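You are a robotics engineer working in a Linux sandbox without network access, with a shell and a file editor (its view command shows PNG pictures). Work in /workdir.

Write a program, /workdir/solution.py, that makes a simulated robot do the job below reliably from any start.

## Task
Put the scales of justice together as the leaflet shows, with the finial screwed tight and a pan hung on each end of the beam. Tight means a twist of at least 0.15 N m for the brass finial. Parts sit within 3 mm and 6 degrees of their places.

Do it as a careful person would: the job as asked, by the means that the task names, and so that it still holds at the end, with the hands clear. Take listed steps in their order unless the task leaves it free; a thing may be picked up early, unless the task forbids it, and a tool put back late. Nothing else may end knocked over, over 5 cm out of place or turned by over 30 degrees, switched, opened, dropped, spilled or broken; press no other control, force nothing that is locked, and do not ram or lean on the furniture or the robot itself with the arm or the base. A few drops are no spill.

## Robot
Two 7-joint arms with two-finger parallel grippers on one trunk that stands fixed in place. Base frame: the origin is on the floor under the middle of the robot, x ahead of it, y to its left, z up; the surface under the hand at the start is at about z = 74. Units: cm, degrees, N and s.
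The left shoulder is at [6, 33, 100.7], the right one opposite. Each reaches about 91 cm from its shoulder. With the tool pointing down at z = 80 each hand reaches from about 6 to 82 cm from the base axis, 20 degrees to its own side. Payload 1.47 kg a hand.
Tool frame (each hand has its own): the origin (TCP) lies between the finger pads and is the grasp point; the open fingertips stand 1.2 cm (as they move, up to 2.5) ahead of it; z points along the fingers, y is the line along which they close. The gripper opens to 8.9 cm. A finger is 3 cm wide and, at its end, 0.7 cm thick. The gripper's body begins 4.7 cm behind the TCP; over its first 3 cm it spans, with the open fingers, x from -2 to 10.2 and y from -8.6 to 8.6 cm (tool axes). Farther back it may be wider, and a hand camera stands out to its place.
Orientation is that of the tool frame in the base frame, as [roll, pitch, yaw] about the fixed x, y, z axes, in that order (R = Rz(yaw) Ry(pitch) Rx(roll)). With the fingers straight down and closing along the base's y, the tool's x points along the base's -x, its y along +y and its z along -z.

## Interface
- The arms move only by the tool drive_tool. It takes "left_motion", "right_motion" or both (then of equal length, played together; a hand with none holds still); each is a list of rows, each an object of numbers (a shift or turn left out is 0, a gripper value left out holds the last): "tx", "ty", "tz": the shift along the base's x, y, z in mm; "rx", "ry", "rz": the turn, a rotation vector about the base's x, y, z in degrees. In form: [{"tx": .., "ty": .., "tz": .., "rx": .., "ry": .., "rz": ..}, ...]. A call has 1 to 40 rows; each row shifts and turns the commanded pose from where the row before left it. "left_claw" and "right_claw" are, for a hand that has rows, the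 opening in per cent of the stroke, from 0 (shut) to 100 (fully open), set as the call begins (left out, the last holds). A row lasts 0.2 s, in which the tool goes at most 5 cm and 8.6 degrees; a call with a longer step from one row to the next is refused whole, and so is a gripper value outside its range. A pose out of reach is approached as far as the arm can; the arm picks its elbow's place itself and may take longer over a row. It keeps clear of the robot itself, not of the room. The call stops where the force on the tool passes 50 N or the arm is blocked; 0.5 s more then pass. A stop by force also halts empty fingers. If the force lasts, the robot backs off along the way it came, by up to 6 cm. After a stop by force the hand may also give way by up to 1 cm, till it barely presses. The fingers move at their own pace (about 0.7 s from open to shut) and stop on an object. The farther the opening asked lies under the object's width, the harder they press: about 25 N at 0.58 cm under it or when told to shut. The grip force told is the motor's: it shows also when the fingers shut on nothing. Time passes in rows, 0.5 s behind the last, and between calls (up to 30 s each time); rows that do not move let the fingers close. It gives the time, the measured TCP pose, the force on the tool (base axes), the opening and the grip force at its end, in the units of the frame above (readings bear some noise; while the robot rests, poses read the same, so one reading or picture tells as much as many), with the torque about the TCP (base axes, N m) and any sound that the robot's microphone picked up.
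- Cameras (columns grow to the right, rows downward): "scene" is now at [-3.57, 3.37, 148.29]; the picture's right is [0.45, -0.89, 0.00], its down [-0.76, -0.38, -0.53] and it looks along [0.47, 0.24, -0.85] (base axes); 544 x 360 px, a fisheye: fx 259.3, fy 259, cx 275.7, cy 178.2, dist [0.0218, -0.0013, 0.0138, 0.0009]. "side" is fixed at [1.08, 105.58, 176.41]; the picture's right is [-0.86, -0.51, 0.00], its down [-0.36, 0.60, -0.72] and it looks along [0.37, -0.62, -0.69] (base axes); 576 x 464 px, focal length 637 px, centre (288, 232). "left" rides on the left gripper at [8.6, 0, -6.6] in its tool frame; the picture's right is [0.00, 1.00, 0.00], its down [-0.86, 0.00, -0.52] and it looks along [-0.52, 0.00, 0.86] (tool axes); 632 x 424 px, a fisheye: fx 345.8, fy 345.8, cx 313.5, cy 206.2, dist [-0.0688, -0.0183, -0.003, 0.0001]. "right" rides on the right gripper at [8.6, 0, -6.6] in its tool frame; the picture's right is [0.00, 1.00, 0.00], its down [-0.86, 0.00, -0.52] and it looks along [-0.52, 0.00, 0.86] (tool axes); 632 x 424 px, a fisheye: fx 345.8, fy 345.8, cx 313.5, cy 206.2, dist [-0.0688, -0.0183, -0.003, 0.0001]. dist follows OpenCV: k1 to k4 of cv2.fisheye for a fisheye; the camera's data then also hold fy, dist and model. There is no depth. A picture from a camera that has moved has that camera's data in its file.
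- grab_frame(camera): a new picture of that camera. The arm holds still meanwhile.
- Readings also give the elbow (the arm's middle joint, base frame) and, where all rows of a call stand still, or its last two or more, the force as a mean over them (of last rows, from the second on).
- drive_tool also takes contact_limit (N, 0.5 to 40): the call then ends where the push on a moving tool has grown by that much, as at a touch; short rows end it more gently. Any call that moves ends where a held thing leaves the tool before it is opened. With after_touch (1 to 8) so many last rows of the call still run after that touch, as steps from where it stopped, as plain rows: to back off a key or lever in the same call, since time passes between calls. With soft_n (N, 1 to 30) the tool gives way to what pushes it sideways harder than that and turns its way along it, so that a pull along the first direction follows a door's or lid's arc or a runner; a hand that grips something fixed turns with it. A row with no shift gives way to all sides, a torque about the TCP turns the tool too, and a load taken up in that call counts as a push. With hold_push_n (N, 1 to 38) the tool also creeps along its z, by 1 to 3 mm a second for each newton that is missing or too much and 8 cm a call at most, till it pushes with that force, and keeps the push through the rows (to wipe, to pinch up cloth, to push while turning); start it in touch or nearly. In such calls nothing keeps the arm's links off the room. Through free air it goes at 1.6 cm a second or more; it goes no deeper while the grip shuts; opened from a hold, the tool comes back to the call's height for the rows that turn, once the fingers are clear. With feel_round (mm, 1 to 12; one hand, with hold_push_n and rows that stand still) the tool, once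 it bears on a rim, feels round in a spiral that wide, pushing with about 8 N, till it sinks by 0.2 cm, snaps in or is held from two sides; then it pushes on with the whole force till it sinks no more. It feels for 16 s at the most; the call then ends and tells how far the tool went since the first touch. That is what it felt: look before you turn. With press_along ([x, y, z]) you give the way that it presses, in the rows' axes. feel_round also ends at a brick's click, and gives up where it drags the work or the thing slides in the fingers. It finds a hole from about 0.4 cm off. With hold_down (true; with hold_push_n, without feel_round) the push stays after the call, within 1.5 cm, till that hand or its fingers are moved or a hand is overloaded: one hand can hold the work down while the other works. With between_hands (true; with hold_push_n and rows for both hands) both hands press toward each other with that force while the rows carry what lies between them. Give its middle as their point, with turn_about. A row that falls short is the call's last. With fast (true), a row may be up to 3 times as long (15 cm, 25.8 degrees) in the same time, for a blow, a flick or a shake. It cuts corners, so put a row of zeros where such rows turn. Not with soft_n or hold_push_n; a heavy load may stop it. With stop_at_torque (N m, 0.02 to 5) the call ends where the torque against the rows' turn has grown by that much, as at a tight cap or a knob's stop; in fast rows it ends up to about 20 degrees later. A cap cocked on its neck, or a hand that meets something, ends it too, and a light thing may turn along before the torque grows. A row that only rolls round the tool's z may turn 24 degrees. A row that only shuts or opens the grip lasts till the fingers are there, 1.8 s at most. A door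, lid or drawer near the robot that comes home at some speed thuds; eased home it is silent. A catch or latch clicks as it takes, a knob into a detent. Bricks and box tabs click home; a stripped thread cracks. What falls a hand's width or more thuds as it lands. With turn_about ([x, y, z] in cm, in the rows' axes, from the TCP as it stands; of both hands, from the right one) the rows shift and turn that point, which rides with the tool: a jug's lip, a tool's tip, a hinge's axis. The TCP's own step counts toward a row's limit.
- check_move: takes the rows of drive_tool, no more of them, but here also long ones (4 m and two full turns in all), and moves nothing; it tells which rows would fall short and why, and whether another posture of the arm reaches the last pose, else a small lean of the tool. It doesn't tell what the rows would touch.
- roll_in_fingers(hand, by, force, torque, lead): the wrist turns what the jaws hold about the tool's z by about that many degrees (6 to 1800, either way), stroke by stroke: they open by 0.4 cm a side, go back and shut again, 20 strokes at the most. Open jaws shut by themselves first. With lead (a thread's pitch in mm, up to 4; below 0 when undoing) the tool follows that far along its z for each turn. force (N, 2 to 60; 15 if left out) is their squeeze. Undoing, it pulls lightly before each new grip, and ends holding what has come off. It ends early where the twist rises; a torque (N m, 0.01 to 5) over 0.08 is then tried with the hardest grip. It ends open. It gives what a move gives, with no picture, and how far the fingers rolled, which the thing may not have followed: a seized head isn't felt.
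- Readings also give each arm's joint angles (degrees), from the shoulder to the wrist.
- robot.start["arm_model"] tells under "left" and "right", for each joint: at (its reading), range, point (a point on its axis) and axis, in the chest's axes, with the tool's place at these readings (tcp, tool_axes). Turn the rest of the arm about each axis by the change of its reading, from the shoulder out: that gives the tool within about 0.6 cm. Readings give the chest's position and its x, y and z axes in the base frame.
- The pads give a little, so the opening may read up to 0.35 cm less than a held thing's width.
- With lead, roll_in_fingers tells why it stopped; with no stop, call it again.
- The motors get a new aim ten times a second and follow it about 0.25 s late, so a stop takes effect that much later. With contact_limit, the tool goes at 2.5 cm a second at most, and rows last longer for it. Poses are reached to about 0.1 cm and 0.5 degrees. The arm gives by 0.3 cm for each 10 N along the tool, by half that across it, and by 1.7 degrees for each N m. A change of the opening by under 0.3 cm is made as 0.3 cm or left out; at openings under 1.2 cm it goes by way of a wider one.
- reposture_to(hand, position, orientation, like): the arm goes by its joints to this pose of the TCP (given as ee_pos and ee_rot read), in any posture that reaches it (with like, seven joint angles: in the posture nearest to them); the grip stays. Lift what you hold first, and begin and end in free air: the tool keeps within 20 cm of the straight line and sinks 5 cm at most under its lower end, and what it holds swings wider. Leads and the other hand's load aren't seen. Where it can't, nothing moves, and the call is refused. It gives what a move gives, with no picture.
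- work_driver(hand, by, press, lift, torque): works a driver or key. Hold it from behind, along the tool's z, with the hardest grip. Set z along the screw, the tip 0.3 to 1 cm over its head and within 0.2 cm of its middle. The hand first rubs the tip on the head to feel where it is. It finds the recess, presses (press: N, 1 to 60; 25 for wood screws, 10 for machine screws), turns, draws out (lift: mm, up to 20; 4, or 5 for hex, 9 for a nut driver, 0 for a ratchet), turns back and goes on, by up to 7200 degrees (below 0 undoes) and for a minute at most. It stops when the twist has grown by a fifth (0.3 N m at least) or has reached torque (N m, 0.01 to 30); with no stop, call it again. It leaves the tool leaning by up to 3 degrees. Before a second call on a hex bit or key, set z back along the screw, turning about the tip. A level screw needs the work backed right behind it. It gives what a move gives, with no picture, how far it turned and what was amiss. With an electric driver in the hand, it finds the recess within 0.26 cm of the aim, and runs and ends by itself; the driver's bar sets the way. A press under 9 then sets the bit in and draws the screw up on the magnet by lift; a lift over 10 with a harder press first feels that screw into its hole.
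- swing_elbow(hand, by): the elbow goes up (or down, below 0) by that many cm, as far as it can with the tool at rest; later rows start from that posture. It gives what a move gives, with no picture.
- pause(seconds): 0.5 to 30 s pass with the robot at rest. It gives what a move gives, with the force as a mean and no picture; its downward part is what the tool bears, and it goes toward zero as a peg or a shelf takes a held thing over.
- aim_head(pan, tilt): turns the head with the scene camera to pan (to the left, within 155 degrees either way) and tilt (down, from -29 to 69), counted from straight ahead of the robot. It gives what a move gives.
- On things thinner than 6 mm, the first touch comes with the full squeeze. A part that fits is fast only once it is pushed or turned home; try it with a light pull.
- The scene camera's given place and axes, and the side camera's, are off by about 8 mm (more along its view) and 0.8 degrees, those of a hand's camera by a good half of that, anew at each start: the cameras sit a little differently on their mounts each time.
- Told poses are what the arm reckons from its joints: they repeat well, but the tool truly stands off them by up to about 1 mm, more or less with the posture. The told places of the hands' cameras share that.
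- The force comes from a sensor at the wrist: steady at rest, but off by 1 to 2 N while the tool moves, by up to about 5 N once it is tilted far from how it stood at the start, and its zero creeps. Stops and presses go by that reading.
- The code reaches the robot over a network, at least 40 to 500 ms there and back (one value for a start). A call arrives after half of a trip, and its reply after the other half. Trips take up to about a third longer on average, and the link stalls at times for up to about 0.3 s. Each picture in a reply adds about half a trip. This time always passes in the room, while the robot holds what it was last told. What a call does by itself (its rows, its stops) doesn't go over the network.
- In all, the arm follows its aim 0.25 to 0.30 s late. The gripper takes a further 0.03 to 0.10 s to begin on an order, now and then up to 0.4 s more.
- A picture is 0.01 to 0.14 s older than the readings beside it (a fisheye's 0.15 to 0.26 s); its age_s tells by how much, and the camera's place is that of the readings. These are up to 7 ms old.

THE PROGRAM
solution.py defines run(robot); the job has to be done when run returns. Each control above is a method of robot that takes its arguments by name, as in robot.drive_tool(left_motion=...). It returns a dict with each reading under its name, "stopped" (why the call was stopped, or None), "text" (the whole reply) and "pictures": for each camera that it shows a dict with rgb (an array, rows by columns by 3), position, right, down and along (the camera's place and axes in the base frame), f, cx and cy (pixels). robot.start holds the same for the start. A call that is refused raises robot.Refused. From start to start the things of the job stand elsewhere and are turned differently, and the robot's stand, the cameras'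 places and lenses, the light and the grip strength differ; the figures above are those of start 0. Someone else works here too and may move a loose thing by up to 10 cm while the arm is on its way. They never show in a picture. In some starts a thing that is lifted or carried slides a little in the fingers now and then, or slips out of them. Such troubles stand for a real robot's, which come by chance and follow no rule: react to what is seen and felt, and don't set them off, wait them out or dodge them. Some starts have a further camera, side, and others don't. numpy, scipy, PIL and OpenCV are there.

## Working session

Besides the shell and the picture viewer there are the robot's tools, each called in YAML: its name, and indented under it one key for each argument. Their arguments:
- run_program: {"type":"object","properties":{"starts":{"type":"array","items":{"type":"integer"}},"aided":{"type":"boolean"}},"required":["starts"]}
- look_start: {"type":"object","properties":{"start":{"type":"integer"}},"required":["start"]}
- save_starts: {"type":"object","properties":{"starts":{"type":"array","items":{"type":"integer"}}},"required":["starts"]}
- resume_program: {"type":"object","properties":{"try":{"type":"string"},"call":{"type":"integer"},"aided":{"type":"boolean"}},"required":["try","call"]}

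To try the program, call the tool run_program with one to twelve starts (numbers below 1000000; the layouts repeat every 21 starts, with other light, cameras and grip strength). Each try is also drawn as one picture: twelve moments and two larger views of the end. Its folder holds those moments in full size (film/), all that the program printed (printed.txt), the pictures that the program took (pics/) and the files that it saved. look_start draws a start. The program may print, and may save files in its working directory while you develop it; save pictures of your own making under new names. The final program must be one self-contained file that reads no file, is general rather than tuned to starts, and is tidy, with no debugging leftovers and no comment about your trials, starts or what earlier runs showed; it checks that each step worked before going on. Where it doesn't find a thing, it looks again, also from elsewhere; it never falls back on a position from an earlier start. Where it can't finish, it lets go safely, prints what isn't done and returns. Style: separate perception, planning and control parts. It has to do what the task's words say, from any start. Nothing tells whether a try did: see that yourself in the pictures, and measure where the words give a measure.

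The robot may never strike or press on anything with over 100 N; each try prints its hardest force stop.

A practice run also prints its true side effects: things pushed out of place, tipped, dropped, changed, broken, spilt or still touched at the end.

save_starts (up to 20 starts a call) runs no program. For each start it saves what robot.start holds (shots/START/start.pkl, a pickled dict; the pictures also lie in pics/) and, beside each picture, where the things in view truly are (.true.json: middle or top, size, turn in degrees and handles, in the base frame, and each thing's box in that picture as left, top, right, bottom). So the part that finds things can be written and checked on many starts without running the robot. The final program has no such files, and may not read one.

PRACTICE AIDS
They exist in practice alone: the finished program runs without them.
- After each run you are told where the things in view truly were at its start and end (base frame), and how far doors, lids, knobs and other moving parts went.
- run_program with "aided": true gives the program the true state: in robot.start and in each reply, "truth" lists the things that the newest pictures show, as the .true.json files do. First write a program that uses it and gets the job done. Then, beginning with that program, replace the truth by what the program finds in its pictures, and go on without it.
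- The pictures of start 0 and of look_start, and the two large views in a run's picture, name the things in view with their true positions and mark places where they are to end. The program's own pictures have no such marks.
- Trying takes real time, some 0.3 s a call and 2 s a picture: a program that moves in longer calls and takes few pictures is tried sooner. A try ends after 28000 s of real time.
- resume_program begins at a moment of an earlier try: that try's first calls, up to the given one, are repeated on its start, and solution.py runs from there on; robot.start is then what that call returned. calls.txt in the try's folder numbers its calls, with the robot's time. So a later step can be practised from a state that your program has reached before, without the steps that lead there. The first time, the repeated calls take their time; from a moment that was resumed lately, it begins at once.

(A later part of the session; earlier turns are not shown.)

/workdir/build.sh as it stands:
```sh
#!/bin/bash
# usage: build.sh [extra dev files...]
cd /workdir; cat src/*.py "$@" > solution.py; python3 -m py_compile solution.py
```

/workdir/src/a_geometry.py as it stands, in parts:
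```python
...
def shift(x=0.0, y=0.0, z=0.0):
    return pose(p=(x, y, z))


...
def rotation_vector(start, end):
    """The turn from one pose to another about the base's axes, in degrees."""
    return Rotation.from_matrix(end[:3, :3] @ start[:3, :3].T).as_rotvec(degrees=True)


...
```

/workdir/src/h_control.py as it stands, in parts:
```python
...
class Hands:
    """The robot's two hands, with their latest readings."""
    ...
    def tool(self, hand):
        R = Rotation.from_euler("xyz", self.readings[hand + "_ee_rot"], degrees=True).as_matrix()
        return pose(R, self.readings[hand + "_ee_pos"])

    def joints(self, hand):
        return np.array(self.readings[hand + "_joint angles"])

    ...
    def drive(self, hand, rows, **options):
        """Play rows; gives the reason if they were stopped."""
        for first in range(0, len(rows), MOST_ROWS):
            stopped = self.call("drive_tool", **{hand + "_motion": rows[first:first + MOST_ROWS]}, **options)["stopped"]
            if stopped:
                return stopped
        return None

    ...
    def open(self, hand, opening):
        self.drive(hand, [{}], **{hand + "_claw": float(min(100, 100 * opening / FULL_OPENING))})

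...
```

```bash
cd /workdir && cut -c1-420 runs/018_start32/out.txt | sed -n '24,200p'
```

```text
  view 6 call 23
  _confirm (0.2s) plinth True [64.33 18.38 73.96] yaw 158.4 lean 0.0 fit 0.79
  _confirm (0.3s) pan True [73.53 30.83 73.96] yaw 97.2 lean 0.0 fit 0.91
  _confirm (0.3s) pan True [79.27  4.11 73.96] yaw 84.4 lean 0.0 fit 0.94
  _confirm (0.1s) column True [43.64 28.64 73.96] yaw -0.0 lean 0.0 fit 0.91
  _confirm (0.2s) beam True [ 63.48 -17.85  73.94] yaw 32.3 lean 0.0 fit 0.85
  _confirm (0.1s) finial True [73.18 40.86 75.19] yaw 89.5 lean 90.0 fit 0.86
  survey (8.4s) plinth [64.33 18.38 73.96] yaw 158.4 lean 0.0; pan [73.53 30.83 73.96] yaw 97.2 lean 0.0; pan [79.27  4.11 73.96] yaw 84.4 lean 0.0; column [43.64 28.64 73.96] yaw -0.0 lean 0.0; beam [ 63.48 -17.85  73.94] yaw 32.3 lean 0.0; finial [73.18 40.86 75.19] yaw 89.5 lean 90.0; leaflet [88.5   7.5  73.96] yaw 6.0 lean 0.0 cal [-0.21  0.52 -0.32 -0.    0.   -0.    0.23  0.25 -0.1  -0.   -0.01 -0.01 73.96]
  drag (13.6s) plinth cost 0.1 left w1.00 tool [64.33 18.38 87.95] tilt 0 -> table [64.33 18.38 73.96] yaw 133.4 lean 0.0
  route (0.1s) to [ 44. -52. 108.]: 44
   #24 t=76 drive {'right_motion': 18} -> p[43.93, -52.06, 107.97] r[179.8, -0.1, -0.2] F[-0.1, -0.3, 0.3] T0.01 w8.89 J[-65, -13, 34, 110, 7, 81, -33] 
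   #25 t=78 repos {'hand': 'right', 'position': [44.0, -52.0, 108.0]} -> p[44.04, -52.06, 107.99] r[179.7, 0.0, -0.2] F[-0.5, -0.4, 0.2] T0.0 w8.89 J[-26, -10, -1, 110, 0, 81, -26] 
   #26 t=80 drive {'left_motion': 1, 'left_claw': 27.0} -> p[44.01, 52.03, 107.99] r[-179.9, -0.2, -0.1] F[0.2, -0.2, -0.1] T0.0 w2.37 J[-46, -11, 18, 110, 3, 81, -30] 
  route (0.0s) to [64.33 18.38 95.95]: 38
   #27 t=83 drive {'left_motion': 15} -> p[64.27, 18.43, 95.83] r[-179.8, 0.0, 68.5] F[0.2, 0.2, 0.1] T0.0 w2.37 J[-9, 29, 31, 83, -16, 72, 92] 
  view 7 call 29
  _confirm (0.0s) plinth True [64.33 18.39 73.96] yaw 158.5 lean 0.0 fit 0.83
   #30 t=86 drive {'left_motion': 1} -> p[64.4, 18.3, 95.02] r[-179.9, 0.0, 68.3] F[0.1, -0.5, 0.1] T0.0 w2.37 J[-9, 30, 31, 84, -16, 71, 92] 
   #31 t=90 drive {'left_motion': 17, 'contact_limit': 6.0} -> p[64.37, 18.48, 87.99] r[179.8, -0.3, 68.9] F[-0.2, 0.2, 0.0] T0.0 w2.37 J[-10, 33, 31, 91, -19, 61, 95] 
   #32 t=91 drive {'left_motion': 1} -> p[64.32, 18.34, 87.87] r[-179.8, 0.1, 68.4] F[0.1, -0.1, 0.0] T0.0 w2.37 J[-10, 34, 31, 90, -19, 62, 94] 
   #33 t=92 drive {'left_motion': 1, 'left_claw': 0.0} -> p[64.32, 18.4, 87.91] r[180.0, 0.2, 68.4] F[-1.9, 0.8, 0.1] T0.02 w0.99 J[-10, 34, 31, 90, -19, 61, 94] 
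   #34 t=94 drive {'left_motion': 6} -> p[64.34, 18.35, 88.04] r[179.8, 0.2, 43.4] F[-0.2, 0.0, -8.1] T0.0 w0.99 J[-13, 34, 35, 90, -21, 62, 70] 
   #35 t=95 drive {'left_motion': 4, 'contact_limit': 3.0} -> p[64.37, 18.46, 87.92] r[-179.8, 0.1, 43.5] F[-0.3, 1.6, 0.0] T0.01 w0.99 J[-13, 35, 34, 90, -21, 62, 70] 
   #36 t=96 drive {'left_motion': 1, 'left_claw': 27.0} -> p[64.4, 18.42, 88.04] r[-179.8, 0.0, 43.5] F[-0.3, -0.1, 0.3] T0.0 w2.37 J[-13, 35, 34, 90, -21, 62, 70] 
   #37 t=99 drive {'left_motion': 8} -> p[64.36, 18.39, 95.95] r[-179.8, 0.1, 43.5] F[0.0, 0.0, -0.1] T0.0 w2.37 J[-12, 31, 35, 82, -18, 73, 68] 
  view 8 call 39
  _confirm (0.0s) plinth True [64.42 18.47 73.96] yaw 134.3 lean 0.0 fit 0.84
  drag (2.5s) plinth cost 0.1 left w1.00 tool [64.42 18.47 87.95] tilt 0 -> table [61.42 18.47 73.96] yaw 134.3 lean 0.0
  route (0.0s) to [ 44.  52. 108.]: 37
   #40 t=109 drive {'left_motion': 15} -> p[43.96, 52.09, 108.02] r[179.8, -0.4, 0.0] F[-0.2, 0.2, -0.1] T0.0 w2.37 J[-48, -11, 19, 110, 4, 81, -30] 
  route (0.0s) to [64.42 18.47 95.95]: 38
   #41 t=112 drive {'left_motion': 15} -> p[64.46, 18.42, 95.95] r[-179.9, 0.3, 44.1] F[0.1, 0.2, 0.0] T0.0 w2.37 J[-10, 30, 32, 82, -16, 73, 68] 
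  view 9 call 43
  _confirm (0.0s) plinth True [64.42 18.46 73.96] yaw 134.3 lean 0.0 fit 0.85
   #44 t=115 drive {'left_motion': 1} -> p[64.39, 18.48, 94.93] r[179.9, -0.2, 44.5] F[0.1, 0.2, 0.2] T0.0 w2.37 J[-12, 30, 35, 84, -18, 71, 69] 
   #45 t=119 drive {'left_motion': 16, 'contact_limit': 6.0} -> p[64.38, 18.44, 87.91] r[179.9, -0.1, 44.5] F[0.0, 0.2, 0.0] T0.0 w2.37 J[-11, 34, 32, 90, -20, 61, 71] 
   #46 t=120 drive {'left_motion': 1, 'left_claw': 0.0} -> p[64.36, 18.43, 87.92] r[-179.8, 0.0, 44.5] F[-0.2, -0.5, -0.1] T-0.01 w0.99 J[-11, 34, 32, 90, -20, 62, 71] 
   #47 t=122 drive {'left_motion': 7} -> p[61.46, 18.51, 88.06] r[-179.7, 0.2, 44.1] F[0.0, -0.1, -7.9] T0.0 w0.99 J[-13, 29, 33, 98, -18, 59, 70] 
   #48 t=123 drive {'left_motion': 4, 'contact_limit': 3.0} -> p[61.46, 18.53, 87.92] r[179.6, -0.2, 44.6] F[0.8, 0.8, -5.1] T-0.06 w0.99 J[-14, 28, 33, 99, -18, 58, 71] 
   #49 t=125 drive {'left_motion': 1, 'left_claw': 27.0} -> p[61.47, 18.53, 87.94] r[179.6, -0.2, 44.6] F[0.1, 0.2, -0.1] T-0.01 w2.37 J[-14, 28, 33, 99, -18, 58, 71] 
   #50 t=128 drive {'left_motion': 8} -> p[61.31, 18.47, 96.03] r[179.6, -0.2, 44.6] F[-0.1, 0.3, -0.3] T0.0 w2.37 J[-14, 23, 34, 92, -14, 68, 68] 
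  view 10 call 52
  _confirm (0.0s) plinth True [61.52 18.57 73.96] yaw 134.1 lean 0.0 fit 0.85
  choose (1.3s) column cost 4.2 left w3.20 tool [43.64 28.64 85.43] tilt 0 -> seat [61.52 18.57 76.96] yaw 134.1 lean 0.0
  route (0.0s) to [ 44.  52. 108.]: 37
   #53 t=137 drive {'left_motion': 15} -> p[43.97, 51.99, 108.0] r[179.9, -0.1, -0.2] F[0.3, -0.1, -0.2] T0.0 w2.37 J[-46, -11, 17, 110, 3, 81, -30] 
   #54 t=138 drive {'left_motion': 1, 'left_claw': 51.7} -> p[43.99, 51.98, 108.0] r[180.0, 0.0, -0.1] F[0.4, 0.0, -0.5] T0.0 w4.55 J[-46, -11, 17, 110, 3, 81, -30] 
  route (0.0s) to [43.64 28.64 93.43]: 26
   #55 t=141 drive {'left_motion': 11} -> p[43.63, 28.6, 93.41] r[-179.8, -0.2, -0.1] F[-0.1, 0.1, 0.2] T0.02 w4.55 J[-32, -19, 36, 138, 13, 58, -4] 
  view 11 call 57
  _confirm (0.0s) column True [43.73 28.58 73.96] yaw -0.0 lean 0.0 fit 0.86
   #58 t=143 drive {'left_motion': 1} -> p[43.74, 28.65, 92.37] r[-180.0, 0.3, -0.1] F[-0.1, 0.2, -0.2] T0.0 w4.55 J[-32, -18, 36, 139, 12, 56, -4] 
   #59 t=147 drive {'left_motion': 16, 'contact_limit': 6.0} -> p[43.79, 28.48, 85.39] r[-180.0, 0.2, -0.1] F[0.0, 0.0, 0.1] T0.01 w4.55 J[-32, -8, 40, 144, 8, 42, 1] 
   #60 t=148 drive {'left_motion': 1} -> p[43.69, 28.56, 85.45] r[-179.8, -0.3, 0.4] F[0.0, -0.1, 0.2] T0.01 w4.55 J[-32, -9, 40, 145, 8, 42, 1] 
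   #61 t=149 drive {'left_motion': 1} -> p[43.79, 28.63, 85.47] r[179.5, 0.0, -0.1] F[0.0, 0.0, -0.2] T0.0 w4.55 J[-32, -9, 39, 145, 9, 42, 0] 
   #62 t=150 drive {'left_motion': 1} -> p[43.69, 28.55, 85.35] r[-180.0, 0.2, -0.1] F[0.0, 0.2, 0.1] T0.01 w4.55 J[-32, -9, 39, 145, 8, 42, 0] 
   #63 t=151 drive {'left_motion': 1, 'left_claw': 0.0} -> p[43.65, 28.55, 85.34] r[-179.9, -0.2, -0.1] F[0.2, 0.5, 0.1] T0.0 w3.17 J[-32, -9, 39, 145, 8, 42, 0] 
  route (0.1s) to [ 61.52  18.57 103.83]: 30
   #64 t=154 drive {'left_motion': 14} -> p[61.59, 18.61, 103.79] r[-179.8, 0.3, -46.0] F[-0.2, 0.2, -3.7] T0.01 w3.17 J[-14, 24, 38, 79, -15, 82, -22] 
  view 12 call 66
  locate_held (0.2s) True [61.66 18.59 92.59] yaw -45.9 lean 0.4 in tool [ 0.15 -0.   11.22] fit 0.92
  _confirm (0.0s) plinth True [61.54 18.54 73.96] yaw 134.0 lean 0.0 fit 0.88
   #67 t=158 drive {'left_motion': 6, 'contact_limit': 6.0} -> p[61.43, 18.64, 102.07] r[-180.0, -0.2, -46.0] F[0.1, 0.0, -4.1] T0.01 w3.17 J[-17, 23, 41, 83, -15, 79, -22] 
  view 13 call 69
  locate_held (0.2s) True [61.55 18.5  90.88] yaw -46.0 lean 0.2 in tool [ 0.13  0.   11.19] fit 0.93
  _confirm (0.0s) plinth True [61.56 18.57 73.94] yaw 134.1 lean 0.0 fit 0.90
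   #70 t=161 drive {'left_motion': 1, 'contact_limit': 6.0} -> p[61.42, 18.63, 101.94] r[-180.0, -0.1, -46.0] F[0.1, 0.2, -3.8] T0.0 w3.17 J[-17, 23, 41, 84, -15, 78, -22] 
   #71 t=162 drive {'left_motion': 1} -> p[61.53, 18.69, 102.03] r[-180.0, -0.2, -46.0] F[-0.1, 0.3, -3.7] T0.01 w3.17 J[-17, 24, 41, 83, -15, 79, -22] 
   #72 t=163 drive {'left_motion': 1} -> p[61.5, 18.79, 101.94] r[-179.8, 0.4, -45.4] F[-0.2, 0.1, -3.7] T0.01 w3.17 J[-17, 24, 40, 83, -16, 79, -21] 
   #73 t=163 drive {'left_motion': 1} -> p[61.45, 18.63, 102.05] r[180.0, -0.2, -46.0] F[0.1, 0.3, -3.7] T0.01 w3.17 J[-17, 24, 41, 83, -15, 79, -22] 
   #74 t=172 drive {'left_motion': 40, 'contact_limit': 3.0} -> p[61.42, 18.61, 92.23] r[180.0, -0.1, -45.9] F[0.0, 0.4, -3.7] T0.01 w3.17 J[-17, 26, 38, 96, -18, 64, -20] 
   #75 t=176 drive {'left_motion': 19, 'contact_limit': 3.0} -> p[61.47, 18.59, 88.32] r[179.9, -0.1, -46.0] F[-0.1, 0.4, -2.0] T0.01 w3.12 J[-16, 29, 37, 98, -20, 59, -19] left joints allow a turn about the tool's z of: [180.0, -210.0] | stopped in row 18 (left hand): the force on the tool changed by as much as was asked; the commanded pose now lies on the row's line, as far along as the tool got
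   #76 t=177 drive {'left_motion': 1, 'left_claw': 51.7} -> p[61.48, 18.59, 88.34] r[179.9, -0.1, -46.0] F[0.1, 0.2, 0.1] T0.01 w4.60 J[-16, 29, 37, 98, -20, 59, -19] 
   #77 t=180 drive {'left_motion': 8} -> p[61.43, 18.58, 96.3] r[179.9, -0.1, -46.0] F[0.2, 0.3, 0.2] T0.0 w4.60 J[-16, 24, 38, 91, -16, 70, -21] 
  view 14 call 79
  _confirm (0.1s) plinth True [61.53 18.53 74.02] yaw 134.0 lean 0.0 fit 0.83
  deviation (0.0s) column [ 0.01 -0.    0.08] yaw 0.0 lean 0.3 fit 0.86
the column sits 0.8 mm and 0.3 degrees from its place
  choose (1.0s) beam cost 8.9 right w1.95 tool [ 63.48 -17.85  76.64] tilt 0 -> table [50.   -4.   73.94] yaw 0.0 lean 0.0
  route (0.0s) to [ 44.  52. 108.]: 37
   #80 t=186 drive {'left_motion': 15} -> p[43.95, 52.0, 108.03] r[179.6, 0.0, 0.0] F[0.0, 0.0, -0.2] T0.0 w4.60 J[-42, -11, 14, 110, 3, 81, -29] 
   #81 t=188 drive {'right_motion': 1, 'right_claw': 37.6} -> p[44.02, -52.03, 108.0] r[179.7, 0.0, -0.2] F[-0.6, -0.4, 0.3] T0.0 w3.41 J[-26, -11, 0, 110, 0, 81, -26] 
  route (0.0s) to [ 63.48 -17.85  84.64]: 43
   #82 t=192 drive {'right_motion': 18} -> p[63.49, -17.77, 84.59] r[180.0, 0.1, 32.3] F[0.1, -0.5, 1.4] T0.0 w3.41 J[2, 32, 16, 95, -10, 55, -11] 
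  view 15 call 84
  _confirm (0.0s) beam True [ 63.55 -17.82  73.94] yaw 32.3 lean 0.0 fit 0.80
   #85 t=195 drive {'right_motion': 1} -> p[63.61, -17.81, 83.67] r[179.9, 0.0, 32.3] F[-0.4, -0.5, 1.2] T0.01 w3.41 J[2, 33, 16, 95, -10, 54, -11] 
   #86 t=199 drive {'right_motion': 17, 'contact_limit': 6.0} -> p[63.57, -17.86, 76.49] r[179.9, -0.3, 32.3] F[-0.4, -0.5, 0.8] T0.0 w3.41 J[3, 40, 14, 97, -12, 45, -10] 
   #87 t=200 drive {'right_motion': 1} -> p[63.57, -17.83, 76.69] r[180.0, 0.2, 32.3] F[-0.2, -0.5, 0.6] T0.0 w3.41 J[3, 40, 14, 96, -12, 46, -10] 
   #88 t=201 drive {'right_motion': 1, 'right_claw': 0.0} -> p[63.57, -17.83, 76.7] r[180.0, 0.2, 32.3] F[-0.2, -0.2, 0.5] T0.01 w2.00 J[3, 40, 14, 96, -12, 46, -10] 
  route (0.1s) to [50.   -4.   79.14]: 29
   #89 t=204 drive {'right_motion': 14} -> p[49.99, -3.95, 79.16] r[-179.9, 0.0, 0.4] F[-0.4, -0.9, -1.5] T0.0 w2.00 J[18, 26, 16, 115, -11, 41, 41] 
  view 16 call 91
  locate_held (0.2s) True [50.01 -4.01 76.6 ] yaw -179.7 lean 0.4 in tool [0.02 0.07 2.58] fit 0.81
   #92 t=207 drive {'right_motion': 1} -> p[49.99, -3.9, 77.98] r[-179.9, 0.0, -0.2] F[-0.4, -0.2, -1.4] T0.0 w2.00 J[18, 27, 16, 115, -11, 39, 42] 
   #93 t=209 drive {'right_motion': 9, 'contact_limit': 3.0} -> p[50.01, -3.93, 76.71] r[179.9, 0.4, -0.2] F[-0.9, -0.8, 1.7] T0.0 w2.00 J[19, 29, 15, 114, -12, 38, 42] right joints allow a turn about the tool's z of: [180.0, -250.0] | stopped in row 8 (right hand): the force on the tool changed by as much as was asked; the commanded pose now lies on the row's line, as far along as the tool got
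   #94 t=210 drive {'right_motion': 1, 'right_claw': 37.6} -> p[50.01, -3.93, 76.71] r[179.9, 0.4, -0.2] F[-0.1, -0.4, 0.5] T0.0 w3.35 J[19, 29, 15, 114, -12, 38, 42] 
   #95 t=212 drive {'right_motion': 8} -> p[50.08, -3.98, 84.75] r[179.9, 0.4, -0.2] F[-0.5, -0.2, 0.2] T0.0 w3.35 J[17, 20, 18, 112, -8, 49, 39] 
  choose (0.2s) beam cost 4.9 left w1.95 tool [50.   -4.   76.64] tilt 0 -> seat [61.53 18.53 88.02] yaw 134.0 lean 0.0
  route (0.1s) to [ 44. -52. 108.]: 51
   #96 t=218 drive {'right_motion': 21} -> p[43.97, -51.93, 107.94] r[-179.8, 0.3, 0.3] F[-0.6, -0.1, 0.5] T0.0 w3.35 J[-14, -10, -11, 110, -2, 81, -25] 
   #97 t=219 drive {'left_motion': 1, 'left_claw': 37.6} -> p[43.97, 52.0, 108.04] r[179.7, 0.0, -0.1] F[-0.1, 0.0, 0.2] T0.0 w3.28 J[-42, -11, 14, 109, 3, 81, -29] 
  route (0.1s) to [50.   -4.   84.64]: 57
   #98 t=224 drive {'left_motion': 23} -> p[50.01, -3.99, 84.58] r[-179.8, 0.2, 0.0] F[-0.2, -0.2, 0.4] T0.0 w3.28 J[10, 33, 35, 100, -22, 55, 54] 
  view 17 call 100
  _confirm (0.0s) beam True [50.   -3.94 73.94] yaw -0.3 lean 0.0 fit 0.81
   #101 t=226 drive {'left_motion': 1} -> p[50.0, -3.89, 83.61] r[179.7, -0.1, 0.0] F[-0.1, -0.2, 0.1] T0.01 w3.28 J[10, 33, 35, 101, -23, 53, 55] 
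   #102 t=230 drive {'left_motion': 16, 'contact_limit': 6.0} -> p[49.96, -3.88, 76.6] r[-179.8, 0.1, -0.5] F[0.0, -0.1, 0.3] T0.01 w3.28 J[12, 40, 32, 102, -28, 46, 58] 
   #103 t=231 drive {'left_motion': 1, 'left_claw': 0.0} -> p[50.01, -3.99, 76.62] r[-179.8, 0.1, -0.5] F[-0.6, 0.5, 2.2] T-0.02 w2.00 J[12, 41, 32, 101, -28, 47, 58] 
  route (0.1s) to [61.53 18.53 95.12]: 34
   #104 t=235 drive {'left_motion': 15} -> p[61.5, 18.59, 95.07] r[-180.0, -0.1, -46.1] F[-0.6, 0.3, -1.7] T-0.01 w2.00 J[-20, 26, 43, 92, -19, 69, -19] 
  view 18 call 106
  locate_held (0.2s) True [61.51 18.63 92.58] yaw 134.0 lean 0.1 in tool [-0.03 -0.02  2.54] fit 0.81
  _confirm (0.1s) plinth True [61.51 18.55 73.99] yaw 134.1 lean 0.0 fit 0.87
   #107 t=239 drive {'left_motion': 6, 'contact_limit': 6.0} -> p[61.54, 18.55, 93.4] r[179.9, -0.1, -46.1] F[-0.1, -0.2, -1.3] T0.01 w2.00 J[-20, 27, 43, 94, -20, 66, -19] 
  view 19 call 109
  locate_held (0.2s) True [61.53 18.56 90.82] yaw 134.0 lean 0.1 in tool [-0.01 -0.01  2.53] fit 0.79
  _confirm (0.1s) plinth True [61.5  18.56 73.99] yaw 134.0 lean 0.0 fit 0.86
   #110 t=242 drive {'left_motion': 1, 'contact_limit': 6.0} -> p[61.54, 18.55, 93.36] r[179.9, -0.1, -46.1] F[-0.3, -0.2, -1.5] T0.0 w2.00 J[-20, 27, 43, 94, -20, 66, -19] 
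   #111 t=243 drive {'left_motion': 15, 'contact_limit': 3.0} -> p[61.49, 18.55, 92.89] r[179.9, -0.1, -46.1] F[-0.1, 0.1, -1.4] T0.0 w2.00 J[-20, 27, 42, 94, -20, 66, -19] left joints allow a turn about the tool's z of: [180.0, -200.0] | stopped in row 5 (left hand): the force on the tool changed by as much as was asked; the commanded pose now lies on the row's line, as far along as the tool got
   #112 t=256 drive {'left_motion': 1, 'hold_push_n': 4, 'feel_round': 4, 'press_along': [0, 0, -1]} -> p[61.51, 18.54, 90.64] r[180.0, 0.0, -47.1] F[0.2, -0.9, 0.5] T0.01 w2.00 J[-19, 29, 41, 96, -21, 63, -19] left joints allow a turn about the tool's z of: [170.0, -210.0] | the left tool went since the first touch: [0.0, 0.02, 0.0] | stopped in row 1 (left hand): it sank and bears again, or is held from two sides; 
   #113 t=258 drive {'left_motion': 1, 'left_claw': 37.6} -> p[61.51, 18.54, 90.63] r[180.0, 0.0, -47.1] F[-0.3, -0.3, 0.3] T0.0 w3.35 J[-19, 29, 41, 96, -21, 63, -19] 
   #114 t=260 drive {'left_motion': 8} -> p[61.53, 18.56, 98.64] r[180.0, 0.0, -47.1] F[0.1, -0.1, 0.0] T0.0 w3.35 J[-19, 25, 42, 88, -17, 74, -22] 
  view 20 call 116
  _confirm (0.1s) plinth True [61.56 18.53 74.07] yaw 133.0 lean 0.0 fit 0.78
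  deviation (0.0s) beam [0.  0.  0.1] yaw -0.1 lean 0.3 fit 0.82
  _confirm (0.1s) plinth True [61.57 18.53 74.09] yaw 133.1 lean 0.0 fit 0.78
  deviation (0.0s) beam [0.   0.01 0.08] yaw -0.1 lean 0.3 fit 0.82
the beam sits 0.8 mm and 0.3 degrees from its place
  choose (4.0s) finial cost 13.4 left w2.45 tool [73.19 41.81 76.66] tilt 0 -> table [48.34 -4.96 75.19] yaw 30.0 lean 90.0
  route (0.0s) to [ 44.  52. 108.]: 36
   #117 t=269 drive {'left_motion': 14} -> p[44.0, 51.94, 107.92] r[-180.0, -0.1, -0.2] F[0.1, -0.1, 0.3] T0.0 w3.35 J[-50, -11, 21, 110, 4, 81, -30] 
   #118 t=270 drive {'left_motion': 1, 'left_claw': 43.3} -> p[43.97, 51.93, 107.93] r[-180.0, -0.1, -0.2] F[0.1, 0.0, 0.3] T0.0 w3.87 J[-50, -11, 21, 110, 4, 81, -30] 
  route (0.0s) to [73.19 41.81 84.66]: 37
   #119 t=275 drive {'left_motion': 19} -> p[73.19, 41.85, 84.68] r[-179.9, 0.1, 89.9] F[-0.1, -0.2, 0.3] T0.0 w3.87 J[-18, 51, 18, 64, -15, 68, 89] 
  view 21 call 121
  _confirm (0.0s) finial True [73.11 40.74 75.19] yaw 89.7 lean 90.0 fit 0.85
   #122 t=277 drive {'left_motion': 1} -> p[73.12, 41.7, 83.66] r[180.0, 0.1, 90.0] F[-0.1, -0.3, 0.2] T0.0 w3.87 J[-18, 51, 18, 65, -15, 66, 90] 
   #123 t=281 drive {'left_motion': 17, 'contact_limit': 6.0} -> p[73.11, 41.67, 76.56] r[180.0, 0.1, 90.0] F[-0.3, -0.3, 0.3] T0.0 w3.87 J[-18, 57, 18, 67, -18, 59, 91] 
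   #124 t=282 drive {'left_motion': 1} -> p[73.09, 41.69, 76.7] r[-179.8, -0.4, 90.0] F[-0.2, -0.1, 0.1] T0.0 w3.87 J[-18, 57, 18, 67, -18, 59, 91] 
   #125 t=283 drive {'left_motion': 1, 'left_claw': 0.0} -> p[73.08, 41.7, 76.69] r[-179.8, -0.3, 90.0] F[0.1, -0.1, 0.3] T0.0 w2.47 J[-18, 57, 18, 67, -18, 59, 91] 
  route (0.4s) to [49.16 -4.49 79.16]: 58
   #126 t=291 drive {'left_motion': 30} -> p[49.11, -4.45, 79.11] r[179.7, -0.1, 29.6] F[-0.1, -0.1, -0.2] T0.0 w2.47 J[7, 40, 40, 102, -32, 50, 91] 
  view 22 call 128
  locate_held (0.2s) True [48.32 -4.92 77.82] yaw 54.0 lean 90.7 in tool [-0.95  0.    1.37] fit 0.74
   #129 t=293 drive {'left_motion': 1} -> p[49.24, -4.52, 78.0] r[-179.8, -0.6, 30.2] F[0.1, -0.3, -0.8] T0.0 w2.47 J[8, 41, 38, 102, -33, 49, 92] 
   #130 t=296 drive {'left_motion': 9, 'contact_limit': 3.0} -> p[49.17, -4.54, 76.68] r[-179.8, -0.6, 29.6] F[-0.1, 0.2, 0.7] T0.0 w2.47 J[9, 42, 37, 102, -34, 48, 92] left joints allow a turn about the tool's z of: [280.0, -140.0] | stopped in row 9 (left hand): the force on the tool changed by as much as was asked; the commanded pose now lies on the row's line, as far along as the tool got
   #131 t=297 drive {'left_motion': 1, 'left_claw': 43.3} -> p[49.17, -4.54, 76.68] r[-179.8, -0.6, 29.6] F[0.0, 0.0, 0.4] T0.0 w3.87 J[9, 42, 37, 102, -34, 48, 92] 
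   #132 t=299 drive {'left_motion': 8} -> p[49.05, -4.59, 84.66] r[179.8, -0.8, 29.7] F[0.0, 0.0, 0.0] T0.0 w3.87 J[6, 34, 42, 101, -27, 55, 89] 
  choose (4.1s) finial cost 9.1 left w2.45 tool [50.71 -3.59 77.1 ] tilt 30 -> table [50.   -4.   73.96] yaw 0.0 lean 0.0
  route (0.1s) to [ 44.  52. 108.]: 58
   #133 t=308 drive {'left_motion': 24} -> p[43.94, 52.01, 108.01] r[-180.0, 0.1, 0.1] F[-0.2, -0.2, 0.3] T0.0 w3.87 J[-50, -11, 21, 110, 4, 81, -30] 
  route (0.1s) to [54.17 -1.59 84.03]: 52
   #134 t=314 drive {'left_motion': 23} -> p[54.3, -1.65, 84.1] r[-179.9, 29.7, 29.9] F[-0.2, 0.0, 0.6] T-0.03 w3.87 J[4, 50, 34, 74, 0, 77, 61] 
  view 23 call 136
  _confirm (0.0s) finial True [48.16 -4.53 75.19] yaw 28.6 lean 90.0 fit 0.78
   #137 t=316 drive {'left_motion': 1} -> p[53.61, -1.52, 83.14] r[180.0, 30.2, 28.9] F[-0.1, -0.1, 0.1] T-0.04 w3.87 J[4, 50, 34, 76, 0, 75, 60] 
   #138 t=320 drive {'left_motion': 16, 'contact_limit': 6.0} -> p[50.52, -3.15, 77.11] r[-179.9, 30.2, 29.0] F[0.2, 0.0, 0.2] T-0.04 w3.87 J[5, 52, 33, 85, 0, 65, 60] 
   #139 t=322 drive {'left_motion': 1, 'left_claw': 0.0} -> p[50.52, -3.16, 77.13] r[180.0, 30.2, 28.9] F[0.1, 0.0, 0.8] T-0.04 w2.31 J[5, 52, 33, 85, 0, 65, 60] 
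  route (0.1s) to [48.65 -2.65 79.2 ]: 43
   #140 t=327 drive {'left_motion': 23} -> p[48.66, -2.66, 79.14] r[179.5, -60.1, -44.4] F[0.0, -0.1, -1.0] T0.03 w2.31 J[51, 43, -17, 139, -13, -63, 13] 
  view 24 call 142
  locate_held (0.1s) True [50.07 -4.01 76.51] yaw 134.6 lean 1.6 in tool [-1.33 -0.05  3.02] fit 0.66
   #143 t=329 drive {'left_motion': 1} -> p[48.66, -2.63, 78.16] r[178.3, -58.7, -43.4] F[0.0, -0.2, -0.9] T0.04 w2.31 J[52, 44, -18, 138, -14, -62, 15] 
   #144 t=332 drive {'left_motion': 9, 'contact_limit': 3.0} -> p[48.75, -2.68, 76.82] r[177.7, -59.0, -42.3] F[-0.2, -0.1, 0.0] T0.08 w2.31 J[51, 47, -17, 136, -12, -63, 15] left joints allow a turn about the tool's z of: [280.0, -290.0] | stopped in row 9 (left hand): the force on the tool changed by as much as was asked; the commanded pose now lies on the row's line, as far along as the tool got
   #145 t=333 drive {'left_motion': 1, 'left_claw': 43.3} -> p[48.64, -2.72, 76.81] r[177.7, -59.0, -42.4] F[0.0, -0.3, -0.1] T0.05 w3.85 J[52, 47, -17, 137, -12, -63, 15] 
   #146 t=335 drive {'left_motion': 8} -> p[43.76, 2.2, 80.93] r[177.7, -59.0, -42.4] F[0.1, -0.3, -0.3] T0.04 w3.85 J[52, 36, -20, 153, -14, -68, 12] 
  choose (1.5s) finial cost 4.0 left w2.45 tool [50.   -4.   76.86] tilt 0 -> seat [61.57 18.53 89.59] yaw 133.1 lean 0.0
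  route (0.1s) to [50.   -4.   84.86]: 41
   #147 t=341 drive {'left_motion': 19} -> p[50.03, -4.04, 84.8] r[-179.9, 0.2, 0.1] F[-0.1, 0.0, 0.1] T0.0 w3.85 J[53, 28, -15, 100, 9, 53, 34] 
  view 25 call 149
  _confirm (0.0s) finial True [50.13 -4.11 73.96] yaw 0.0 lean 0.0 fit 0.86
   #150 t=344 drive {'left_motion': 1} -> p[50.16, -4.09, 83.89] r[-180.0, 0.2, 0.1] F[-0.1, 0.4, 0.3] T0.0 w3.85 J[53, 29, -15, 100, 9, 52, 34] 
   #151 t=348 drive {'left_motion': 17, 'contact_limit': 6.0} -> p[50.09, -4.09, 76.82] r[-179.9, 0.2, 0.1] F[0.1, 0.1, 0.3] T0.0 w3.85 J[51, 36, -13, 102, 11, 43, 33] 
   #152 t=349 drive {'left_motion': 1, 'left_claw': 0.0} -> p[50.13, -4.04, 76.85] r[-179.9, 0.0, 0.0] F[0.4, -0.1, 0.1] T0.0 w2.31 J[52, 36, -13, 102, 11, 43, 33] 
  route (0.1s) to [61.57 18.53 95.38]: 34
   #153 t=353 drive {'left_motion': 15} -> p[61.53, 18.51, 95.35] r[-179.9, 0.0, -2.1] F[-0.1, -0.3, -0.7] T-0.01 w2.31 J[31, 22, -20, 92, 8, 67, 8] 
```

View /workdir/runs/018_start32/film.png

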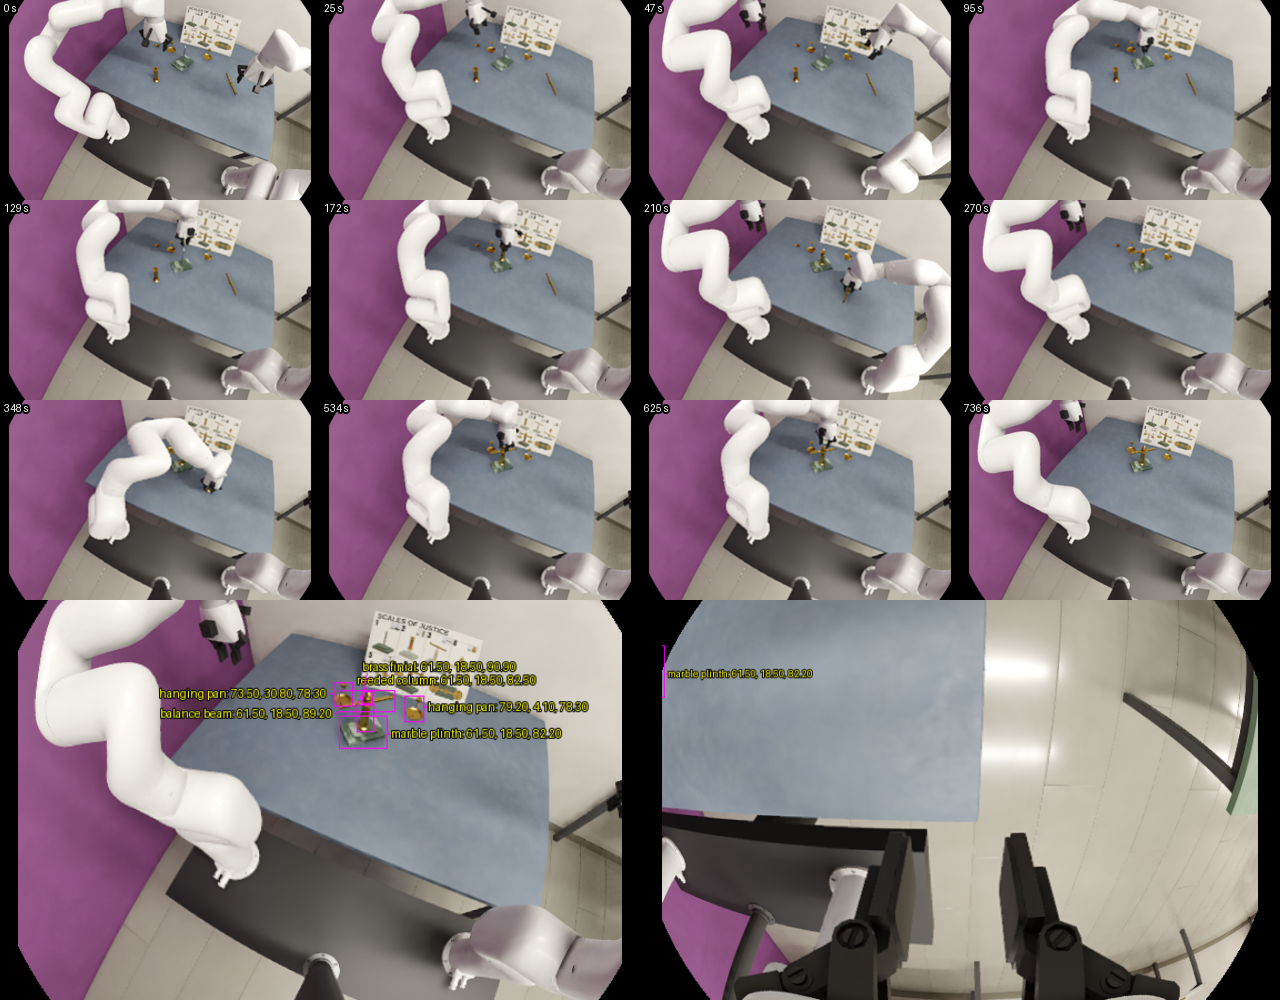

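```bash
cd /workdir && cut -c1-620 runs/018_start32/out.txt | sed -n '201,290p'
```

```text
  view 26 call 155
  locate_held (0.1s) True [61.52 18.46 92.5 ] yaw 177.9 lean 1.8 in tool [-0.01  0.01  2.86] fit 0.65
  _confirm (0.1s) plinth True [61.53 18.48 73.98] yaw 133.2 lean 0.0 fit 0.66
  deviation (0.0s) beam [ 0.03 -0.05  0.16] yaw -0.1 lean 0.2 fit 0.70
  _confirm (0.1s) plinth True [61.53 18.48 73.97] yaw 133.3 lean 0.0 fit 0.66
   #156 t=357 drive {'left_motion': 6, 'contact_limit': 6.0} -> p[61.67, 18.52, 93.68] r[179.7, 1.8, -1.8] F[0.2, -0.1, -0.4] T0.0 w2.31 J[30, 24, -19, 91, 9, 68, 7] 
  view 27 call 158
  locate_held (0.1s) True [61.56 18.47 90.83] yaw 178.2 lean 0.2 in tool [-0.01  0.03  2.84] fit 0.67
  _confirm (0.1s) plinth True [61.52 18.46 74.01] yaw 133.4 lean 0.0 fit 0.72
  deviation (0.0s) beam [ 0.   -0.02  0.03] yaw -0.4 lean 0.4 fit 0.64
  _confirm (0.1s) plinth True [61.53 18.46 74.  ] yaw 133.7 lean 0.0 fit 0.72
   #159 t=360 drive {'left_motion': 1, 'contact_limit': 6.0} -> p[61.66, 18.5, 93.64] r[179.7, 1.8, -1.3] F[0.0, -0.4, -0.7] T0.0 w2.31 J[30, 24, -20, 91, 9, 68, 7] 
   #160 t=360 drive {'left_motion': 1} -> p[61.67, 18.48, 93.77] r[-179.8, 2.0, -1.3] F[-0.1, -0.1, -0.3] T-0.01 w2.31 J[30, 24, -20, 91, 9, 68, 8] 
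   #161 t=361 drive {'left_motion': 1} -> p[61.55, 18.49, 93.66] r[179.8, 1.9, -1.3] F[0.0, -0.3, -0.7] T-0.01 w2.31 J[30, 24, -20, 92, 9, 68, 8] 
   #162 t=362 drive {'left_motion': 1} -> p[61.65, 18.49, 93.65] r[179.7, 1.8, -1.3] F[-0.2, -0.3, -0.6] T-0.01 w2.31 J[30, 24, -20, 91, 9, 68, 7] 
   #163 t=364 drive {'left_motion': 9, 'contact_limit': 3.0} -> p[61.66, 18.53, 93.09] r[179.8, 1.9, -1.3] F[-0.1, -0.2, -0.5] T-0.01 w2.31 J[30, 24, -19, 92, 9, 67, 7] left joints allow a turn about the tool's z of: [190.0, -190.0] | stopped in row 6 (left hand): the force on the tool changed by as much as was asked; the commanded pose now lies on the row's line, as far along as the tool got
   #164 t=369 drive {'left_motion': 1, 'hold_push_n': 4, 'feel_round': 4, 'press_along': [0, 0, -1]} -> p[61.58, 18.5, 92.33] r[-180.0, 2.1, -1.4] F[-0.5, 0.2, 0.7] T-0.01 w2.31 J[30, 25, -19, 92, 9, 66, 7] left joints allow a turn about the tool's z of: [190.0, -190.0] | the left tool went since the first touch: [0.01, 0.0, 0.0] | stopped in row 1 (left hand): it sank and bears again, or is held from two sides; the commanded pose is now the measured one
   #165 t=370 drive {'left_motion': 1, 'left_claw': 43.3} -> p[61.58, 18.5, 92.32] r[-180.0, 2.1, -1.3] F[-0.1, 0.0, 0.2] T0.0 w3.85 J[30, 25, -19, 92, 9, 66, 7] 
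   #166 t=372 drive {'left_motion': 8} -> p[61.96, 18.5, 100.28] r[-180.0, 2.0, -1.3] F[0.3, -0.2, -0.1] T-0.01 w3.85 J[29, 23, -19, 81, 8, 79, 8] 
  view 28 call 168
  _confirm (0.1s) plinth True [61.52 18.52 73.99] yaw 133.6 lean 0.0 fit 0.76
  deviation (0.0s) beam [-0.01 -0.    0.08] yaw -0.1 lean 0.3 fit 0.72
  _confirm (0.1s) plinth True [61.53 18.52 73.99] yaw 133.7 lean 0.0 fit 0.76
  deviation (0.0s) finial [ 0. -0. -0.] yaw 0.0 lean 0.2 fit 0.78
the finial sits 0.1 mm and 0.2 degrees from its place
  route (0.0s) to [61.53 18.52 95.44]: 4
   #169 t=376 drive {'left_motion': 4} -> p[61.45, 18.53, 95.47] r[-180.0, -0.4, -15.0] F[-0.2, -0.5, 0.4] T0.0 w3.85 J[29, 21, -17, 93, 6, 67, -4] 
  view 29 call 171
  _confirm (0.1s) plinth True [61.52 18.49 74.  ] yaw 133.7 lean 0.0 fit 0.78
  deviation (0.0s) beam [-0.01  0.02 -0.06] yaw 0.0 lean 0.0 fit 0.70
  _confirm (0.1s) plinth True [61.52 18.49 74.  ] yaw 133.7 lean 0.0 fit 0.78
   #172 t=378 drive {'left_motion': 1} -> p[61.57, 18.46, 95.23] r[-180.0, 0.4, -14.9] F[-0.1, 0.2, 0.6] T0.01 w3.85 J[28, 22, -17, 92, 7, 68, -4] 
   #173 t=381 drive {'left_motion': 8, 'contact_limit': 6.0} -> p[61.51, 18.51, 92.46] r[-180.0, -0.3, -14.9] F[0.4, -0.1, 0.4] T0.0 w3.85 J[28, 22, -16, 96, 7, 63, -5] 
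   #174 t=442 roll_ {'hand': 'left', 'by': 1800, 'force': 15, 'torque': 0.2, 'lead': 0.8} -> p[61.44, 18.52, 92.23] r[-180.0, -0.1, -175.5] F[0.1, 0.1, -0.2] T0.01 w3.77 J[-6, 24, 24, 96, -11, 63, -154] fingers rolled: 1060.0 | strokes: 7
   #175 t=502 roll_ {'hand': 'left', 'by': 1800, 'force': 15, 'torque': 0.2, 'lead': 0.8} -> p[61.54, 18.46, 92.05] r[179.5, -0.2, 158.2] F[-0.2, 0.2, -0.2] T0.0 w3.77 J[-16, 27, 37, 95, -18, 64, -175] fingers rolled: 930.0 | strokes: 6
   #176 t=534 roll_ {'hand': 'left', 'by': 1800, 'force': 15, 'torque': 0.2, 'lead': 0.8} -> p[61.45, 18.51, 91.99] r[-179.9, 0.5, -24.0] F[0.0, 0.1, 0.0] T0.01 w3.56 J[7, 22, 9, 95, -4, 63, -7] fingers rolled: 162.0 | strokes: 4 | stopped: the twist at the wrist rose to the torque asked for
   #177 t=535 drive {'left_motion': 1, 'left_claw': 0.0} -> p[61.45, 18.52, 91.99] r[-179.9, 0.5, -24.0] F[-0.3, 0.4, 0.2] T0.01 w2.31 J[7, 22, 9, 95, -4, 63, -7] 
   #178 t=537 drive {'left_motion': 20, 'stop_at_torque': 0.2} -> p[61.46, 18.52, 91.99] r[-179.9, 0.4, -25.0] F[0.2, 0.0, 0.0] T0.01 w2.31 J[7, 23, 9, 95, -4, 63, -8] left joints allow a turn about the tool's z of: [200.0, -190.0] | stopped in row 6 (left hand): the torque grew by the amount asked; the commanded pose is now the measured one
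   #179 t=538 drive {'left_motion': 1, 'left_claw': 43.3} -> p[61.46, 18.51, 91.99] r[-179.9, 0.4, -25.0] F[-0.1, 0.0, 0.2] T0.01 w3.85 J[7, 23, 9, 95, -4, 63, -8] 
   #180 t=540 drive {'left_motion': 4} -> p[61.45, 18.52, 95.04] r[-179.9, 0.4, -25.0] F[-0.1, -0.1, -0.4] T0.01 w3.85 J[7, 21, 9, 92, -4, 67, -8] 
the finial bears a twist of 0.00 N m
  view 30 call 182
  _confirm (0.1s) plinth True [61.51 18.5  74.04] yaw 133.6 lean 0.0 fit 0.76
  deviation (0.0s) beam [-0.01 -0.   -0.01] yaw -0.1 lean 0.3 fit 0.73
  _confirm (0.1s) plinth True [61.51 18.51 74.04] yaw 133.6 lean 0.0 fit 0.76
  deviation (0.0s) finial [-0.01 -0.01  0.08] yaw 0.0 lean 0.1 fit 0.77
the finial sits 0.8 mm and 0.1 degrees from its place
the finial is not tight
  route (0.0s) to [61.51 18.51 94.94]: 2
   #183 t=543 drive {'left_motion': 4} -> p[61.57, 18.52, 94.95] r[179.9, 0.0, -14.7] F[0.2, 0.4, 0.1] T0.01 w3.85 J[8, 21, 8, 93, -3, 66, 2] 
  view 31 call 185
  _confirm (0.1s) plinth True [61.53 18.48 74.03] yaw 133.7 lean 0.0 fit 0.76
  deviation (0.0s) beam [-0.01  0.02 -0.08] yaw -0.0 lean 0.1 fit 0.70
  _confirm (0.1s) plinth True [61.53 18.49 74.03] yaw 133.7 lean 0.0 fit 0.76
   #186 t=546 drive {'left_motion': 1} -> p[61.43, 18.44, 94.73] r[179.9, 0.1, -14.8] F[-0.1, -0.2, 0.1] T0.01 w3.85 J[8, 21, 8, 93, -3, 66, 2] 
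   #187 t=548 drive {'left_motion': 8, 'contact_limit': 6.0} -> p[61.59, 18.53, 91.9] r[-179.7, -0.2, -15.3] F[-0.1, 0.0, 0.2] T0.01 w3.85 J[8, 22, 8, 96, -4, 62, 2] 
   #188 t=549 drive {'left_motion': 1} -> p[61.54, 18.51, 91.92] r[179.9, 0.1, -14.8] F[0.0, 0.2, -0.3] T0.0 w3.85 J[8, 22, 8, 96, -3, 62, 2] 
   #189 t=561 roll_ {'hand': 'left', 'by': 1800, 'force': 15, 'torque': 0.2, 'lead': 0.8} -> p[61.58, 18.48, 91.91] r[179.9, 0.1, -28.2] F[0.1, 0.0, -0.1] T0.01 w3.77 J[6, 23, 10, 96, -4, 62, -11] fingers rolled: 10.0 | strokes: 2 | stopped: the twist at the wrist rose to the torque asked for
   #190 t=563 drive {'left_motion': 1, 'left_claw': 0.0} -> p[61.58, 18.48, 91.91] r[179.9, 0.1, -28.3] F[-0.1, -0.1, 0.1] T0.08 w2.31 J[6, 23, 10, 96, -4, 62, -11] 
   #191 t=565 drive {'left_motion': 20, 'stop_at_torque': 0.2} -> p[61.58, 18.48, 91.91] r[179.9, 0.1, -28.9] F[0.7, -0.4, -0.1] T-0.05 w2.31 J[6, 23, 10, 96, -4, 62, -12] left joints allow a turn about the tool's z of: [190.0, -200.0] | stopped in row 5 (left hand): the torque grew by the amount asked; the commanded pose is now the measured one
   #192 t=566 drive {'left_motion': 1, 'left_claw': 43.3} -> p[61.58, 18.48, 91.91] r[179.9, 0.1, -28.9] F[0.0, -0.1, 0.1] T0.01 w3.85 J[6, 23, 10, 96, -4, 62, -12] 
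   #193 t=567 drive {'left_motion': 4} -> p[61.59, 18.47, 94.98] r[179.9, 0.1, -28.9] F[-0.3, -0.1, 0.3] T0.01 w3.85 J[6, 21, 10, 92, -4, 67, -12] 
the finial bears a twist of -0.13 N m
  view 32 call 195
  _confirm (0.1s) plinth True [61.5  18.49 74.05] yaw 133.7 lean 0.0 fit 0.75
  deviation (0.0s) beam [-0.01  0.   -0.04] yaw -0.1 lean 0.4 fit 0.66
  _confirm (0.1s) plinth True [61.51 18.49 74.05] yaw 133.8 lean 0.0 fit 0.75
  deviation (0.0s) finial [ 0.   -0.01  0.08] yaw 0.0 lean 0.0 fit 0.78
the finial sits 0.8 mm and 0.0 degrees from its place
the finial is not tight
  route (0.0s) to [61.51 18.49 94.94]: 3
   #196 t=571 drive {'left_motion': 4} -> p[61.43, 18.5, 94.91] r[179.9, 0.1, -15.0] F[-0.1, 0.1, 0.0] T0.01 w3.85 J[8, 21, 8, 93, -3, 66, 2] 
  view 33 call 198
  _confirm (0.1s) plinth True [61.55 18.47 74.07] yaw 133.8 lean 0.0 fit 0.76
  deviation (0.0s) beam [-0.    0.01 -0.08] yaw 0.0 lean 0.1 fit 0.70
  _confirm (0.1s) plinth True [61.55 18.48 74.08] yaw 133.7 lean 0.0 fit 0.76
   #199 t=574 drive {'left_motion': 1} -> p[61.59, 18.42, 94.82] r[179.9, 0.1, -15.1] F[-0.1, -0.3, 0.1] T0.01 w3.85 J[8, 21, 8, 93, -3, 66, 2] 
   #200 t=576 drive {'left_motion': 8, 'contact_limit': 6.0} -> p[61.57, 18.49, 91.93] r[-179.8, -0.2, -14.6] F[-0.1, -0.1, 0.4] T0.01 w3.85 J[8, 22, 8, 96, -4, 62, 2] 
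   #201 t=588 roll_ {'hand': 'left', 'by': 1800, 'force': 15, 'torque': 0.2, 'lead': 0.8} -> p[61.67, 18.39, 91.96] r[180.0, -0.3, -30.1] F[-0.1, 0.0, -0.1] T0.01 w3.77 J[6, 22, 10, 96, -4, 62, -13] fingers rolled: 1.0 | strokes: 2 | stopped: the twist at the wrist rose to the torque asked for
   #202 t=589 drive {'left_motion': 1, 'left_claw': 0.0} -> p[61.67, 18.39, 91.96] r[180.0, -0.3, -30.1] F[-0.4, 0.3, 0.2] T0.03 w2.31 J[6, 22, 10, 96, -4, 62, -13] 
   #203 t=592 drive {'left_motion': 20, 'stop_at_torque': 0.2} -> p[61.67, 18.38, 91.96] r[180.0, -0.3, -31.4] F[-0.2, -0.1, 0.4] T-0.15 w2.31 J[6, 23, 10, 96, -4, 62, -14] left joints allow a turn about the tool's z of: [170.0, -200.0] | stopped in row 7 (left hand): the torque grew by the amount asked; the commanded pose is now the measured one
   #204 t=594 drive {'left_motion': 1, 'left_claw': 43.3} -> p[61.67, 18.38, 91.96] r[180.0, -0.3, -31.4] F[-0.3, -0.1, 0.0] T0.01 w3.85 J[6, 22, 10, 96, -4, 62, -14] 
   #205 t=595 drive {'left_motion': 4} -> p[61.64, 18.4, 94.99] r[180.0, -0.3, -31.4] F[-0.1, 0.0, -0.3] T0.01 w3.85 J[6, 21, 10, 93, -4, 66, -14] 
the finial bears a twist of -0.18 N m
  view 34 call 207
  _confirm (0.1s) plinth True [61.51 18.49 74.06] yaw 133.8 lean 0.0 fit 0.74
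  deviation (0.0s) beam [-0.01 -0.    0.01] yaw -0.1 lean 0.5 fit 0.65
  _confirm (0.1s) plinth True [61.51 18.49 74.05] yaw 133.9 lean 0.0 fit 0.74
  deviation (0.0s) finial [ 0.   -0.    0.06] yaw -0.0 lean 0.1 fit 0.77
the finial sits 0.6 mm and 0.1 degrees from its place
```

```bash
cd /workdir && cat > exp5.py <<'E'
import sys
def run(robot):
    sys.stdout=open('out.txt','w'); np.set_printoptions(suppress=True,precision=2)
    H=Hands(robot); h='left'; aim=H.tool(h); rng=np.random.default_rng(0)
    def go(d,n=1,**k):
        nonlocal aim
        H.drive(h,[dict(tx=10*d[0]/n,ty=10*d[1]/n,tz=10*d[2]/n)]*n,**k); aim=shift(*d)@aim
        print(np.array(d),n,k,'err',H.tool(h)[:3,3]-aim[:3,3],rotation_vector(aim,H.tool(h)),H.joints(h))
    go((15,-15,-5),10)
    for i in range(3): go((0,0,0))
    for i in range(8): go((0,0,-0.2))
    for i in range(8): go((0.03,0,0))
    for i in range(8): go(rng.normal(0,.07,3))
    for i in range(6): go((0,0,(-1)**i*1.5),6,contact_limit=3)
    for i in range(6): go((0,(-1)**i*3,0),3)
    sys.stdout.flush()
E
./build.sh exp5.py
```

```text
(no output)
```

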